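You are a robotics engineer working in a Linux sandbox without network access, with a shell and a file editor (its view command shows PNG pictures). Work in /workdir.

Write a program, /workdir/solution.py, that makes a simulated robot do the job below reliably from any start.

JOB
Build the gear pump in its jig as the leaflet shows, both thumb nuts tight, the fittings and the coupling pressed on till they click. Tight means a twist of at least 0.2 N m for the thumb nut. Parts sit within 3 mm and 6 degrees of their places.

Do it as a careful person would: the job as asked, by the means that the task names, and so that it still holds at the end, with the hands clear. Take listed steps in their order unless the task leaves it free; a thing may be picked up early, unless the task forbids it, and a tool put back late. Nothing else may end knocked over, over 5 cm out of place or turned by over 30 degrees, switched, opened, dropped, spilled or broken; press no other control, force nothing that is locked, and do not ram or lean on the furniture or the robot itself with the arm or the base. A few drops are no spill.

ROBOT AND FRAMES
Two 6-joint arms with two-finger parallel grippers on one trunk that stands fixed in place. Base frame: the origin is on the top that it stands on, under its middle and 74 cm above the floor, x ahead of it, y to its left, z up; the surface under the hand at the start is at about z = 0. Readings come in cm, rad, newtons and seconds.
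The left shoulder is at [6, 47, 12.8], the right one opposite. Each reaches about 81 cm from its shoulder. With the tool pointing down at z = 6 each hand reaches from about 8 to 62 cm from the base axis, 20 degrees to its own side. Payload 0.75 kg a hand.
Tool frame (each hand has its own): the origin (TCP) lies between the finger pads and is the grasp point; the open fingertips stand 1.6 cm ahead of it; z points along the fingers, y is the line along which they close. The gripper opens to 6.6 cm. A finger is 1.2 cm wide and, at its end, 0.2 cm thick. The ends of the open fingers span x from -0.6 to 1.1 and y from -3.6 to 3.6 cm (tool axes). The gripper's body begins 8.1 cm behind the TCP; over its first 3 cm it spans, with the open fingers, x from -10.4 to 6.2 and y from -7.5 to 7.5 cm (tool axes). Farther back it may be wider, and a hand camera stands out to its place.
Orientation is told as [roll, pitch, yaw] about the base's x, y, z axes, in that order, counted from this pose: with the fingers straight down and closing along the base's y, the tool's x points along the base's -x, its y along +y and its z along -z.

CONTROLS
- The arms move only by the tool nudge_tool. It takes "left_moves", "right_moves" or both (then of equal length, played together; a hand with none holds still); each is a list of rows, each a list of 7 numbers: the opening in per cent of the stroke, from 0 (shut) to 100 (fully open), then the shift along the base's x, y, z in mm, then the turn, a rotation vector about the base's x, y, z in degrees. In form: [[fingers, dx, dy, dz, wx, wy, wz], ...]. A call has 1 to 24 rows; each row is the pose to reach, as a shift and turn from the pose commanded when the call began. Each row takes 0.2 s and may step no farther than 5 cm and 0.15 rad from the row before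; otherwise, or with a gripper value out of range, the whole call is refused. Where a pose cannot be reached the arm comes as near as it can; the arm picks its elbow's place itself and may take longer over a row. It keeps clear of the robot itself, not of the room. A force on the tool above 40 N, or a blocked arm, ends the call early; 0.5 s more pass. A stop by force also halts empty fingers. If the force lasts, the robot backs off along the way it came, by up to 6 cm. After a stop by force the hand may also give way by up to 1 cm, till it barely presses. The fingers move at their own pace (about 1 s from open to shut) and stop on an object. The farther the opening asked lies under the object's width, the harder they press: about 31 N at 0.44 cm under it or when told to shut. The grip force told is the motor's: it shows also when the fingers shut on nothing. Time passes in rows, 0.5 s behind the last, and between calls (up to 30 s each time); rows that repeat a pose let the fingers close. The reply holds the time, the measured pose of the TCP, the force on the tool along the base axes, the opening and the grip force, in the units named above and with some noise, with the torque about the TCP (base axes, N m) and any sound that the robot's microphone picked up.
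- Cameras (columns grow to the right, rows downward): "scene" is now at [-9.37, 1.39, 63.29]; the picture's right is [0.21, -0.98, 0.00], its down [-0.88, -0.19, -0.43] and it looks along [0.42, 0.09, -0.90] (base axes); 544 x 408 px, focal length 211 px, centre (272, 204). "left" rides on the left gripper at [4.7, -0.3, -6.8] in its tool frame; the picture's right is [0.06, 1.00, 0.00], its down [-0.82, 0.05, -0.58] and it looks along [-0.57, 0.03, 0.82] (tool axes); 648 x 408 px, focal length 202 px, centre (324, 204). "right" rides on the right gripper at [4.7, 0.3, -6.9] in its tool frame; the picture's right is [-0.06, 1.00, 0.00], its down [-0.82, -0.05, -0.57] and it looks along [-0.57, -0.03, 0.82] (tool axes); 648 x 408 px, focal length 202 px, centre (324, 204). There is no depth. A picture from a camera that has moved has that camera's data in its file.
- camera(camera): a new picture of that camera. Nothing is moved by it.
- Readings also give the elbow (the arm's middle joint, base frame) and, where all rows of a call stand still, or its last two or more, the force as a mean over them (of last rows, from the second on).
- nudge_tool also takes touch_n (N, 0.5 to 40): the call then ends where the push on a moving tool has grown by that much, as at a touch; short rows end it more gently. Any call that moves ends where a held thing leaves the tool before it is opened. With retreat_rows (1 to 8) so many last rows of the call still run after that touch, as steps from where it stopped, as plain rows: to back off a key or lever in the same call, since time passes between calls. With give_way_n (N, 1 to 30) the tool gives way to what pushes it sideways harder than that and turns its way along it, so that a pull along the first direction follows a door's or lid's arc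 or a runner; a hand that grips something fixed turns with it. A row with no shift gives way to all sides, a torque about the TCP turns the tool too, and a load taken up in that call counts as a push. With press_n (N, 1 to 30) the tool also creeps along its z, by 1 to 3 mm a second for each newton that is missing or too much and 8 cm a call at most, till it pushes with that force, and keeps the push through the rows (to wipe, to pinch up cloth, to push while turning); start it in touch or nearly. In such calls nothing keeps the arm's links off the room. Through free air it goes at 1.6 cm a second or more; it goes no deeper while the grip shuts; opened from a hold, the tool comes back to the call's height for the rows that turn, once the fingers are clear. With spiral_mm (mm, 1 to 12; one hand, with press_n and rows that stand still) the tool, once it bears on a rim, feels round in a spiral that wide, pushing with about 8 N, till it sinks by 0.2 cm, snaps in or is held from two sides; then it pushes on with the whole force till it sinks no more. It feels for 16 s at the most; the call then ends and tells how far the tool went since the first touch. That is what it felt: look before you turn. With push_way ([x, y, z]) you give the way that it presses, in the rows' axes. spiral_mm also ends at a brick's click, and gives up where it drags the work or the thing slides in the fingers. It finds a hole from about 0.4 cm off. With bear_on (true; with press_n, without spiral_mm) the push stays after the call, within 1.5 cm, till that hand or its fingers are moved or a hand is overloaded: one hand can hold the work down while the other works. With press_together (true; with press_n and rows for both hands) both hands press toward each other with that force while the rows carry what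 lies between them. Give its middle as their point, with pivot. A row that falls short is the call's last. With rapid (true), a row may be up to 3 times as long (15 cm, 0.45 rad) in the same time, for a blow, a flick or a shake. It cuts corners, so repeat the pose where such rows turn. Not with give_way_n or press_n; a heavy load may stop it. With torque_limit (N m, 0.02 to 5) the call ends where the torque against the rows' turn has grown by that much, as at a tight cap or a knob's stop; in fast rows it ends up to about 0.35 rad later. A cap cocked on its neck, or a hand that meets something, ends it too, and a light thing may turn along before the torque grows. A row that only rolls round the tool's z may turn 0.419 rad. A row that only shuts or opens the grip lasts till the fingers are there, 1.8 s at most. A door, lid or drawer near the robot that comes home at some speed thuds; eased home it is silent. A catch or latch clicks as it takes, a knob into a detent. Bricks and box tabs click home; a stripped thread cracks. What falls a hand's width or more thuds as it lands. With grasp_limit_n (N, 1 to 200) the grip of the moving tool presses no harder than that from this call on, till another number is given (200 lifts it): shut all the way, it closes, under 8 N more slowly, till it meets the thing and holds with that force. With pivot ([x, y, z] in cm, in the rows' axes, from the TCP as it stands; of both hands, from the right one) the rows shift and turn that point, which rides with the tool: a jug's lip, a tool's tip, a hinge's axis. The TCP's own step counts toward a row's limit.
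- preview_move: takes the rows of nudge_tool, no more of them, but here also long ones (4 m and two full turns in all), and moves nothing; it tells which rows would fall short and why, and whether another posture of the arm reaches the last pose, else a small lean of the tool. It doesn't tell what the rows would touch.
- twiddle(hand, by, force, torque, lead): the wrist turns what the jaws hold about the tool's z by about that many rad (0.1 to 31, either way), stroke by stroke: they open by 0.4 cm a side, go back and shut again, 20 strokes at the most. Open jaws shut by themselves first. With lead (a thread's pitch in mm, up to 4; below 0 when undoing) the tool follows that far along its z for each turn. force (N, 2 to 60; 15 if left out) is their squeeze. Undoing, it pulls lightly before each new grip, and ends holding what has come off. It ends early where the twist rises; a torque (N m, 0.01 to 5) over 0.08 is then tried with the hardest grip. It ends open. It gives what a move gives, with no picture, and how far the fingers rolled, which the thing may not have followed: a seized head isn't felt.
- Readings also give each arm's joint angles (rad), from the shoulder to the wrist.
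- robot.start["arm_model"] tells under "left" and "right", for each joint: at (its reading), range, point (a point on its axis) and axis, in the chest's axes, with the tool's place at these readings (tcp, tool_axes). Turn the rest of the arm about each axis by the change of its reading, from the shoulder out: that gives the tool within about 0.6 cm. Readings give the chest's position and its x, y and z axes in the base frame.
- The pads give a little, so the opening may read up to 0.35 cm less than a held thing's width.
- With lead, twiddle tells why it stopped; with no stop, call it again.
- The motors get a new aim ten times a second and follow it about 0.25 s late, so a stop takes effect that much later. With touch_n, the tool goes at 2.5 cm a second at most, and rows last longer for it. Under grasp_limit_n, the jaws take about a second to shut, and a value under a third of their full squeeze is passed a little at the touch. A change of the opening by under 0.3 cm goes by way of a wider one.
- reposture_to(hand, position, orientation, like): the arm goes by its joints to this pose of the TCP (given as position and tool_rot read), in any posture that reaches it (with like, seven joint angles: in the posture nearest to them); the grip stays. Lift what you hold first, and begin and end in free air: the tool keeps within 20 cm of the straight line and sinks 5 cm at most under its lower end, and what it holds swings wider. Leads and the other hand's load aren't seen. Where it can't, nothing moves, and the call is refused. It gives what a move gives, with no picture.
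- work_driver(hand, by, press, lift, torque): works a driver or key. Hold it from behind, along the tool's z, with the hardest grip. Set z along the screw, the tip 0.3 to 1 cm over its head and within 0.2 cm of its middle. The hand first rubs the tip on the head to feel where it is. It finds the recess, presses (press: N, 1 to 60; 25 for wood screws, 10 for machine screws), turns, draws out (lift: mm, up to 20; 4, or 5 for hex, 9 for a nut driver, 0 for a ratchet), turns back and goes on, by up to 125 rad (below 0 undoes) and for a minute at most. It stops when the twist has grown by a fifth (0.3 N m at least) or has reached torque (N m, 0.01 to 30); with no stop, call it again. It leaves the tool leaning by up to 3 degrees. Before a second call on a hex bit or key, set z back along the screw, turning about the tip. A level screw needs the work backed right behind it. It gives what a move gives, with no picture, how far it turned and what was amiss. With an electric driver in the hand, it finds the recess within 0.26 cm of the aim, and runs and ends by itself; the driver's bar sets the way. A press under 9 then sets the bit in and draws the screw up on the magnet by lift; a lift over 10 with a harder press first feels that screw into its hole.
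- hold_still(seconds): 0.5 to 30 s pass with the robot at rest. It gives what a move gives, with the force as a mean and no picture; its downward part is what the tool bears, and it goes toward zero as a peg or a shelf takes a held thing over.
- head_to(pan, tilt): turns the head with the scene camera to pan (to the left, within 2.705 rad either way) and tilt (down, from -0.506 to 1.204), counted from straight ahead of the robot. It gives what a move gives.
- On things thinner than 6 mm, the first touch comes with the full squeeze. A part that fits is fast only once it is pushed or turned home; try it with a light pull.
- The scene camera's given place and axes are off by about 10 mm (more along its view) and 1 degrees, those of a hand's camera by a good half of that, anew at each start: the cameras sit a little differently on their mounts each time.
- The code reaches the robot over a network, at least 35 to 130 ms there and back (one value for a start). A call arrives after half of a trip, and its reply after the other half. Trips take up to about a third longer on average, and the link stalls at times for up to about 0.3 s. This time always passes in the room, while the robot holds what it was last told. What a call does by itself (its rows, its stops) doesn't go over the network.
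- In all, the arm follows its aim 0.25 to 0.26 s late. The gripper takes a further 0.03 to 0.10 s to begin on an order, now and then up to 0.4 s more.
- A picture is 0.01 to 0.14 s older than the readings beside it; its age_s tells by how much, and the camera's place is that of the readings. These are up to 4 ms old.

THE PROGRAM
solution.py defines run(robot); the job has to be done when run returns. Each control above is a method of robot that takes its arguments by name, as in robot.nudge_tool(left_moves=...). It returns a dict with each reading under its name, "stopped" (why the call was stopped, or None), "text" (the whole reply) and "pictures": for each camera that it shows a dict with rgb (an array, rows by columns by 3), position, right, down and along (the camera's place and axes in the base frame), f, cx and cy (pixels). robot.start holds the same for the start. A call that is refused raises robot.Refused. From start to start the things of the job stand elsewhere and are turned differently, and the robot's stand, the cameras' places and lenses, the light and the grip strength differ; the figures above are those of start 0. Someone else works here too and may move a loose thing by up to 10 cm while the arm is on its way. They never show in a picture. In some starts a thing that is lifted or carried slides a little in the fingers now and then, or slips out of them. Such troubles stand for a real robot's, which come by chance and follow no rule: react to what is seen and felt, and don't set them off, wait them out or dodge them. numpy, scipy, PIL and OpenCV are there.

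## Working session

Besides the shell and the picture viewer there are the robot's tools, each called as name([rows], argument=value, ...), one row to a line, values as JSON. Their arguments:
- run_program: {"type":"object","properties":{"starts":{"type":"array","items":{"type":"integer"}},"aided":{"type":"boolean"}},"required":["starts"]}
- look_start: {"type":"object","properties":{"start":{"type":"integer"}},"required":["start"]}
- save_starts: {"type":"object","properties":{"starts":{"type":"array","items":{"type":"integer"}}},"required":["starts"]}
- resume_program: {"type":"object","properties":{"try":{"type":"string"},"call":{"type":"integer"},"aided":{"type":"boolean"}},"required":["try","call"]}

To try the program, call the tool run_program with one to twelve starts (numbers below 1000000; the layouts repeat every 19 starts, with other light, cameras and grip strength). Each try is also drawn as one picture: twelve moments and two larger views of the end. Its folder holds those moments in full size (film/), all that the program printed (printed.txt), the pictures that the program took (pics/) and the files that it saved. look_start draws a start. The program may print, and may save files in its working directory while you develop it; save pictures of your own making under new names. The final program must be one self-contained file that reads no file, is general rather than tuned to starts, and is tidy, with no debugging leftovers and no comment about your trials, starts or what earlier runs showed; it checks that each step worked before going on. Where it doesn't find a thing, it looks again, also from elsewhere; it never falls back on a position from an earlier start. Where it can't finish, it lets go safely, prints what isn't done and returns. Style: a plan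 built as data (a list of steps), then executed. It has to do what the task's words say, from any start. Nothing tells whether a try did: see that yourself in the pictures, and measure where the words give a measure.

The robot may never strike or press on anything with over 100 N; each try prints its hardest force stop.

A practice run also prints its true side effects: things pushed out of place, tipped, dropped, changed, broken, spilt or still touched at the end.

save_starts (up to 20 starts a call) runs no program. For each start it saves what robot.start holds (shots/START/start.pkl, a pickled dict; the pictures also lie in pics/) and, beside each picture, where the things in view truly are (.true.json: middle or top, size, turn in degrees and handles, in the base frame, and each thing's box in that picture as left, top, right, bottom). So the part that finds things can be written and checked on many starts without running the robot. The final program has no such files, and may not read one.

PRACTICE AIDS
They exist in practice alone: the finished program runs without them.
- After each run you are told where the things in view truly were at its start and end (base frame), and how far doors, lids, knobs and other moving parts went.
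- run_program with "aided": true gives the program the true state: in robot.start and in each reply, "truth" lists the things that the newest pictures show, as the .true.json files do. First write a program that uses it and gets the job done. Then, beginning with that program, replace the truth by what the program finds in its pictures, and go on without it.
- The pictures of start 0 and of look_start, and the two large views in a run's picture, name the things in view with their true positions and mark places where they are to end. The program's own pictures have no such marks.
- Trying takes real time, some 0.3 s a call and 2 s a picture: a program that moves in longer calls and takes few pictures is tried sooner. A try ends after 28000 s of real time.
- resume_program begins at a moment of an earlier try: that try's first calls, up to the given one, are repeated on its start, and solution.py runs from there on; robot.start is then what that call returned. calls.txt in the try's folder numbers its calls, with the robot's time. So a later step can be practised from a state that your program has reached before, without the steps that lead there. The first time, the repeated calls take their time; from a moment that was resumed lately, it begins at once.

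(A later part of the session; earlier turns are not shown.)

View /workdir/tmp/a.png

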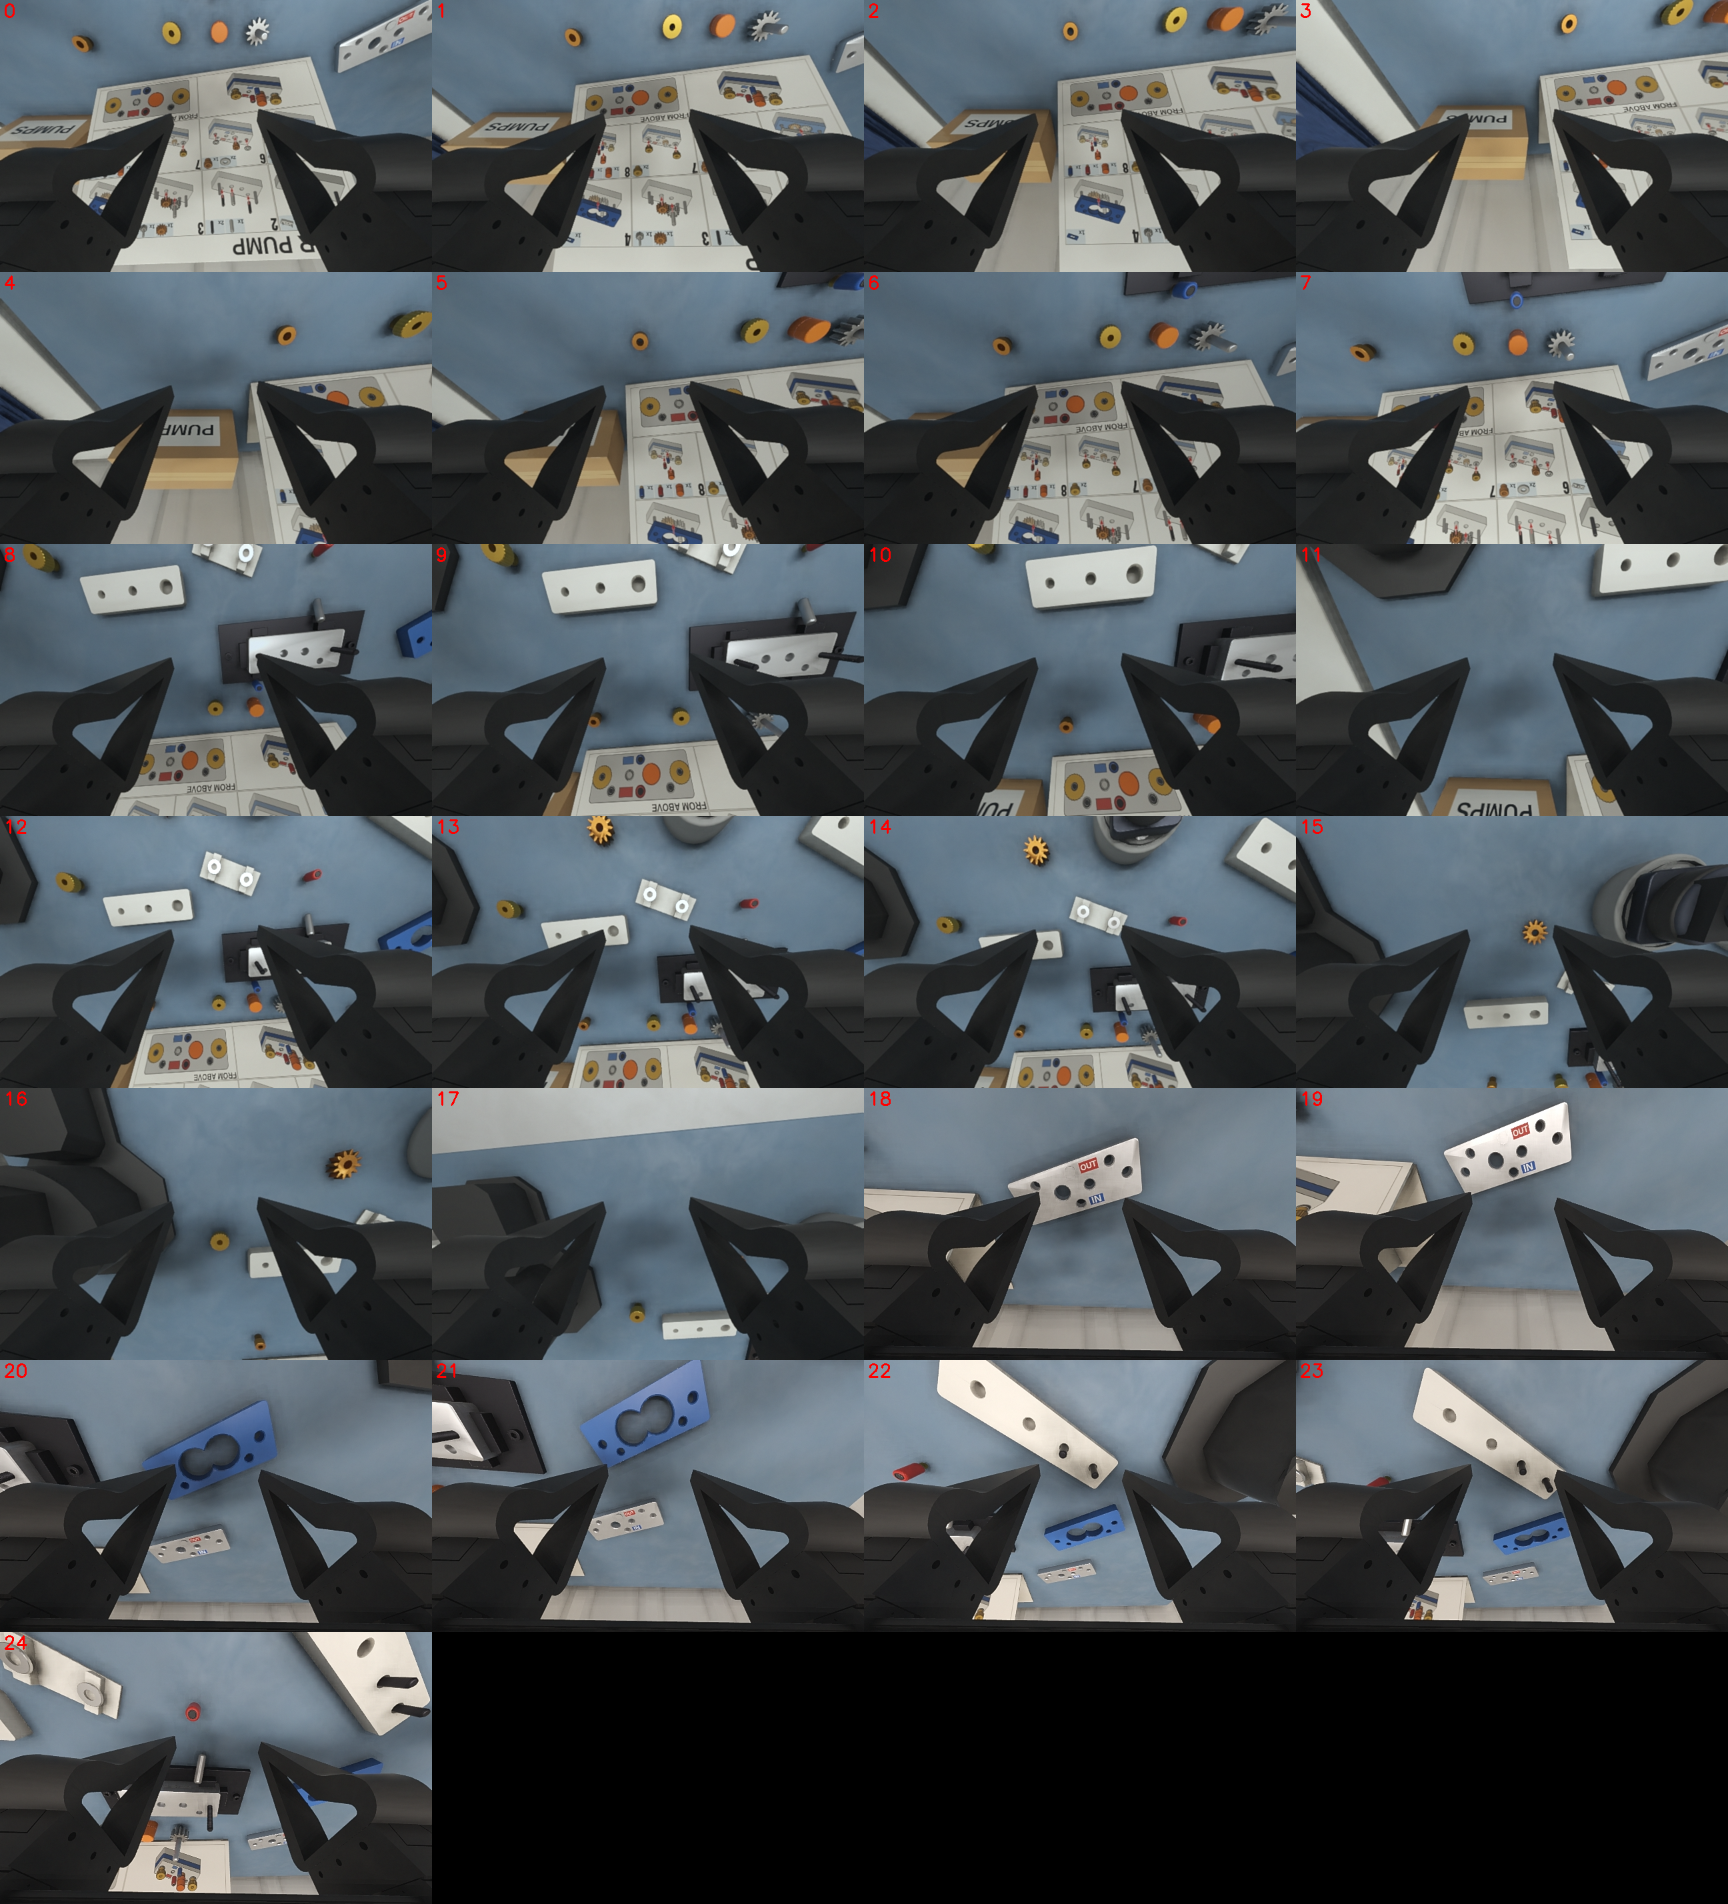

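```bash
cd /workdir; python - <<'E'
import pickle,numpy as np,cv2
L=pickle.load(open('runs/004_start0/log.pkl','rb'))
ims=[]
for i in [0,7,6,5]:
    r=L[i];p=r['pictures'][r['cam']]
    im=np.asarray(p['rgb'])[::-1,::-1,::-1].copy()
    ims.append(cv2.resize(im[0:340,170:480],None,fx=2.7,fy=2.7,interpolation=cv2.INTER_CUBIC))
cv2.imwrite('tmp/a.png',np.vstack([np.hstack(ims[:2]),np.hstack(ims[2:])]))
E
```

```text
(no output)
```

View /workdir/tmp/a.png

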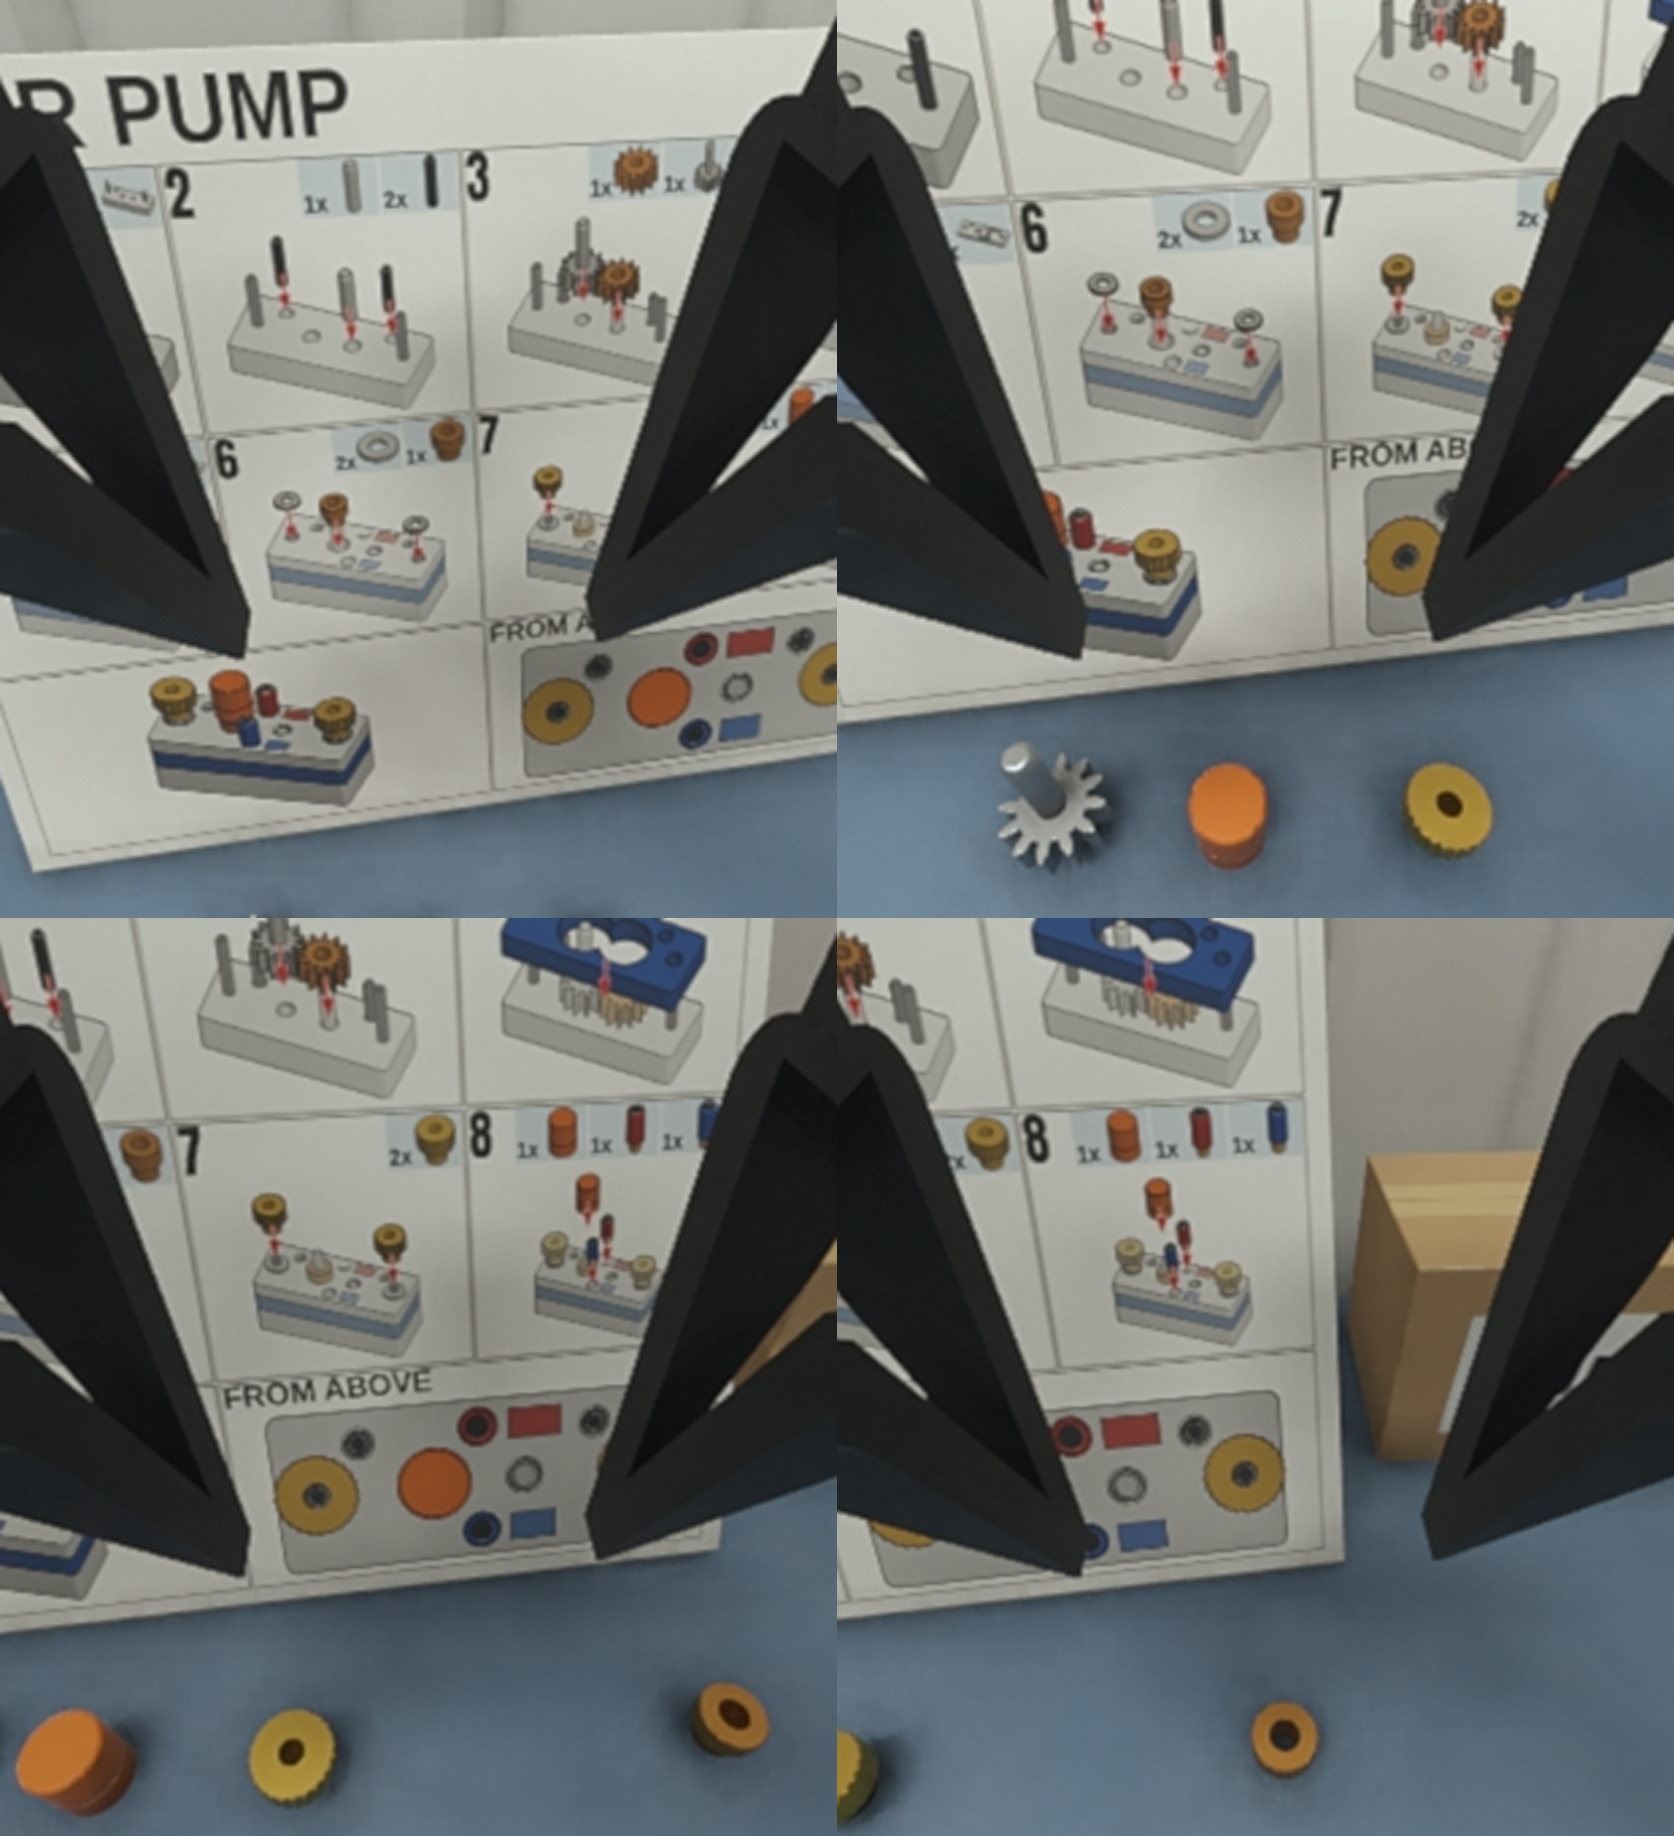

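```bash
cd /workdir; cat tmp/an7.py; ls runs/007_start*/; python - <<'E'
import pickle,numpy as np,cv2
L=pickle.load(open('runs/007_start5/log.pkl','rb'))
ims=[]
for i,r in enumerate(L):
    if r['tag'] in('finger','grip'):
        p=r['pictures'][r['cam']]
        print(i,r['cam'],r['tag'],p['position'],p['along'],p['f'],r['read']['left_gripper_width'],r['read']['right_gripper_width'])
        im=np.asarray(p['rgb'])[:,:,::-1].copy()
        im=(255*(im/255.)**0.6).astype(np.uint8)
        cv2.putText(im,str(i),(5,25),0,0.9,(0,0,255),2)
        ims.append(im)
ims=ims[:12]
while len(ims)%3: ims.append(ims[0]*0)
cv2.imwrite('tmp/a.png',np.vstack([np.hstack(ims[i:i+3]) for i in range(0,len(ims),3)]))
E
```

```text
exec(open('tmp/an6.py').read().split('names=')[0])
for run in sys.argv[2:]:
    L=[r for r in pickle.load(open(run+'/log.pkl','rb')) if r['tag']=='view']; st,out=pickle.load(open(run+'/poses.pkl','rb'))
    B=np.array([t for t in st['truth'] if t['name']=='pump base'][0]['centre']); B[2]=0
    for h in('right','left'):
        D=[]
        for o in out:
            if o[0]!=h: continue
            r=[r for r in L if np.allclose(r['pictures'][r['cam']]['position'],o[4])][0]; v=View(r['pictures'][h]); v.p,v.R=o[6],o[7]
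            v.img=cv2.GaussianBlur((255*(v.rgb/255.)**GAM).astype(np.float32),(0,0),0.7)
            P,T,sg=model(g0); P=P+B; uv=v.proj(P); t=v.proj(P+T*0.01)-uv; n=np.c_[-t[:,1],t[:,0]]
            inw=np.c_[-T[:,1],T[:,0],0*T[:,0]]; k=np.sign(((v.proj(P+inw*0.01)-uv)*n).sum(1))*sg
            u,n,ok,b=edges(v,P,T,2,k); front=((v.p-P)*inw).sum(1)<0; ok[82:182]&=~front[82:182]
            D.append((v,u,n*k[:,None],ok))
        def res(d,th):
            v,u,n,ok=d; P=model(g0+np.r_[th[13:22],0])[0]+B; bias=np.r_[[th[10]]*82,[th[11]]*100,[th[12]]*60]
            Q=(P-v.p-th[:3])@(rv(th[3:6])@v.R); x=Q[:,:2]/Q[:,2:]; x=x*(1+th[9]*(x**2).sum(1,keepdims=True))
            return (((x*v.f*(1+th[6])+v.c+th[7:9]-u)*n).sum(1)+bias)[ok]
        A=[];y=[]
        for i,d in enumerate(D):
            r0=res(d,np.zeros(22)); J=np.array([(res(d,np.eye(22)[j]*1e-5)-r0)/1e-5 for j in range(22)]).T
            a=np.zeros((len(r0),16+6*len(D))); a[:,:16]=J[:,6:]; a[:,16+6*i:22+6*i]=J[:,:6]; A.append(a); y.append(-r0)
        A=np.vstack(A);y=np.concatenate(y); w=np.ones(len(y))
        for _ in range(12):
            x=np.linalg.solve((A.T*w)@A+np.eye(A.shape[1])*1e-3,(A.T*w)@y); e=A@x-y; w=1/(1+(e/0.25)**2)
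        print(run[-7:],h[0],'f',D[0][0].f,'res %.3f df%% %.2f'%(np.median(np.abs(e)),x[0]*100),'c',x[1:3],'k %.4f'%x[3],'bias',x[4:7],'g',np.round(g0[:9]+x[7:16],3).tolist())
runs/007_start1/:
calls.txt
film
film.png
pics
poses.pkl
printed.txt
rec.pkl
solution.py

runs/007_start13/:
calls.txt
film
film.png
log.pkl
pics
poses.pkl
printed.txt
rec.pkl
solution.py

runs/007_start14/:
calls.txt
film
film.png
pics
poses.pkl
printed.txt
rec.pkl
solution.py

runs/007_start5/:
calls.txt
film
film.png
log.pkl
pics
poses.pkl
printed.txt
rec.pkl
solution.py
44 right finger [ 25.86 -10.53  21.34] [ 0.0079  0.9608 -0.2774] 202.2 6.6 6.63
45 right finger [ 25.85 -10.62  21.41] [ 0.0097  0.9612 -0.2757] 202.2 6.6 6.63
46 right finger [ 25.85 -10.64  21.46] [ 0.0105  0.9616 -0.2741] 202.2 1.35 6.63
47 right finger [ 25.87 -10.68  21.59] [ 0.0121  0.9626 -0.2706] 202.2 1.35 6.63
48 left grip [25.71 16.85 24.97] [ 0.0158 -0.5695 -0.8219] 202.2 0.04 0.0
49 right grip [ 25.88 -10.71  21.64] [ 0.0113  0.963  -0.2692] 202.2 0.04 0.0
50 left grip [25.73 16.85 24.94] [ 0.016  -0.5696 -0.8218] 202.2 1.03 1.0
51 right grip [ 25.85 -10.68  21.7 ] [ 0.0111  0.9632 -0.2686] 202.2 1.03 1.0
52 left grip [25.75 16.85 24.95] [ 0.0163 -0.5699 -0.8215] 202.2 2.59 2.6
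53 right grip [ 25.85 -10.67  21.71] [ 0.0108  0.9632 -0.2686] 202.2 2.59 2.6
54 left grip [25.75 16.85 24.95] [ 0.0161 -0.5699 -0.8216] 202.2 4.6 4.56
55 right grip [ 25.85 -10.66  21.71] [ 0.0105  0.9632 -0.2686] 202.2 4.6 4.56
56 left grip [25.74 16.85 24.94] [ 0.0159 -0.5698 -0.8216] 202.2 6.6 6.61
57 right grip [ 25.84 -10.68  21.69] [ 0.0103  0.963  -0.2693] 202.2 6.6 6.61
```

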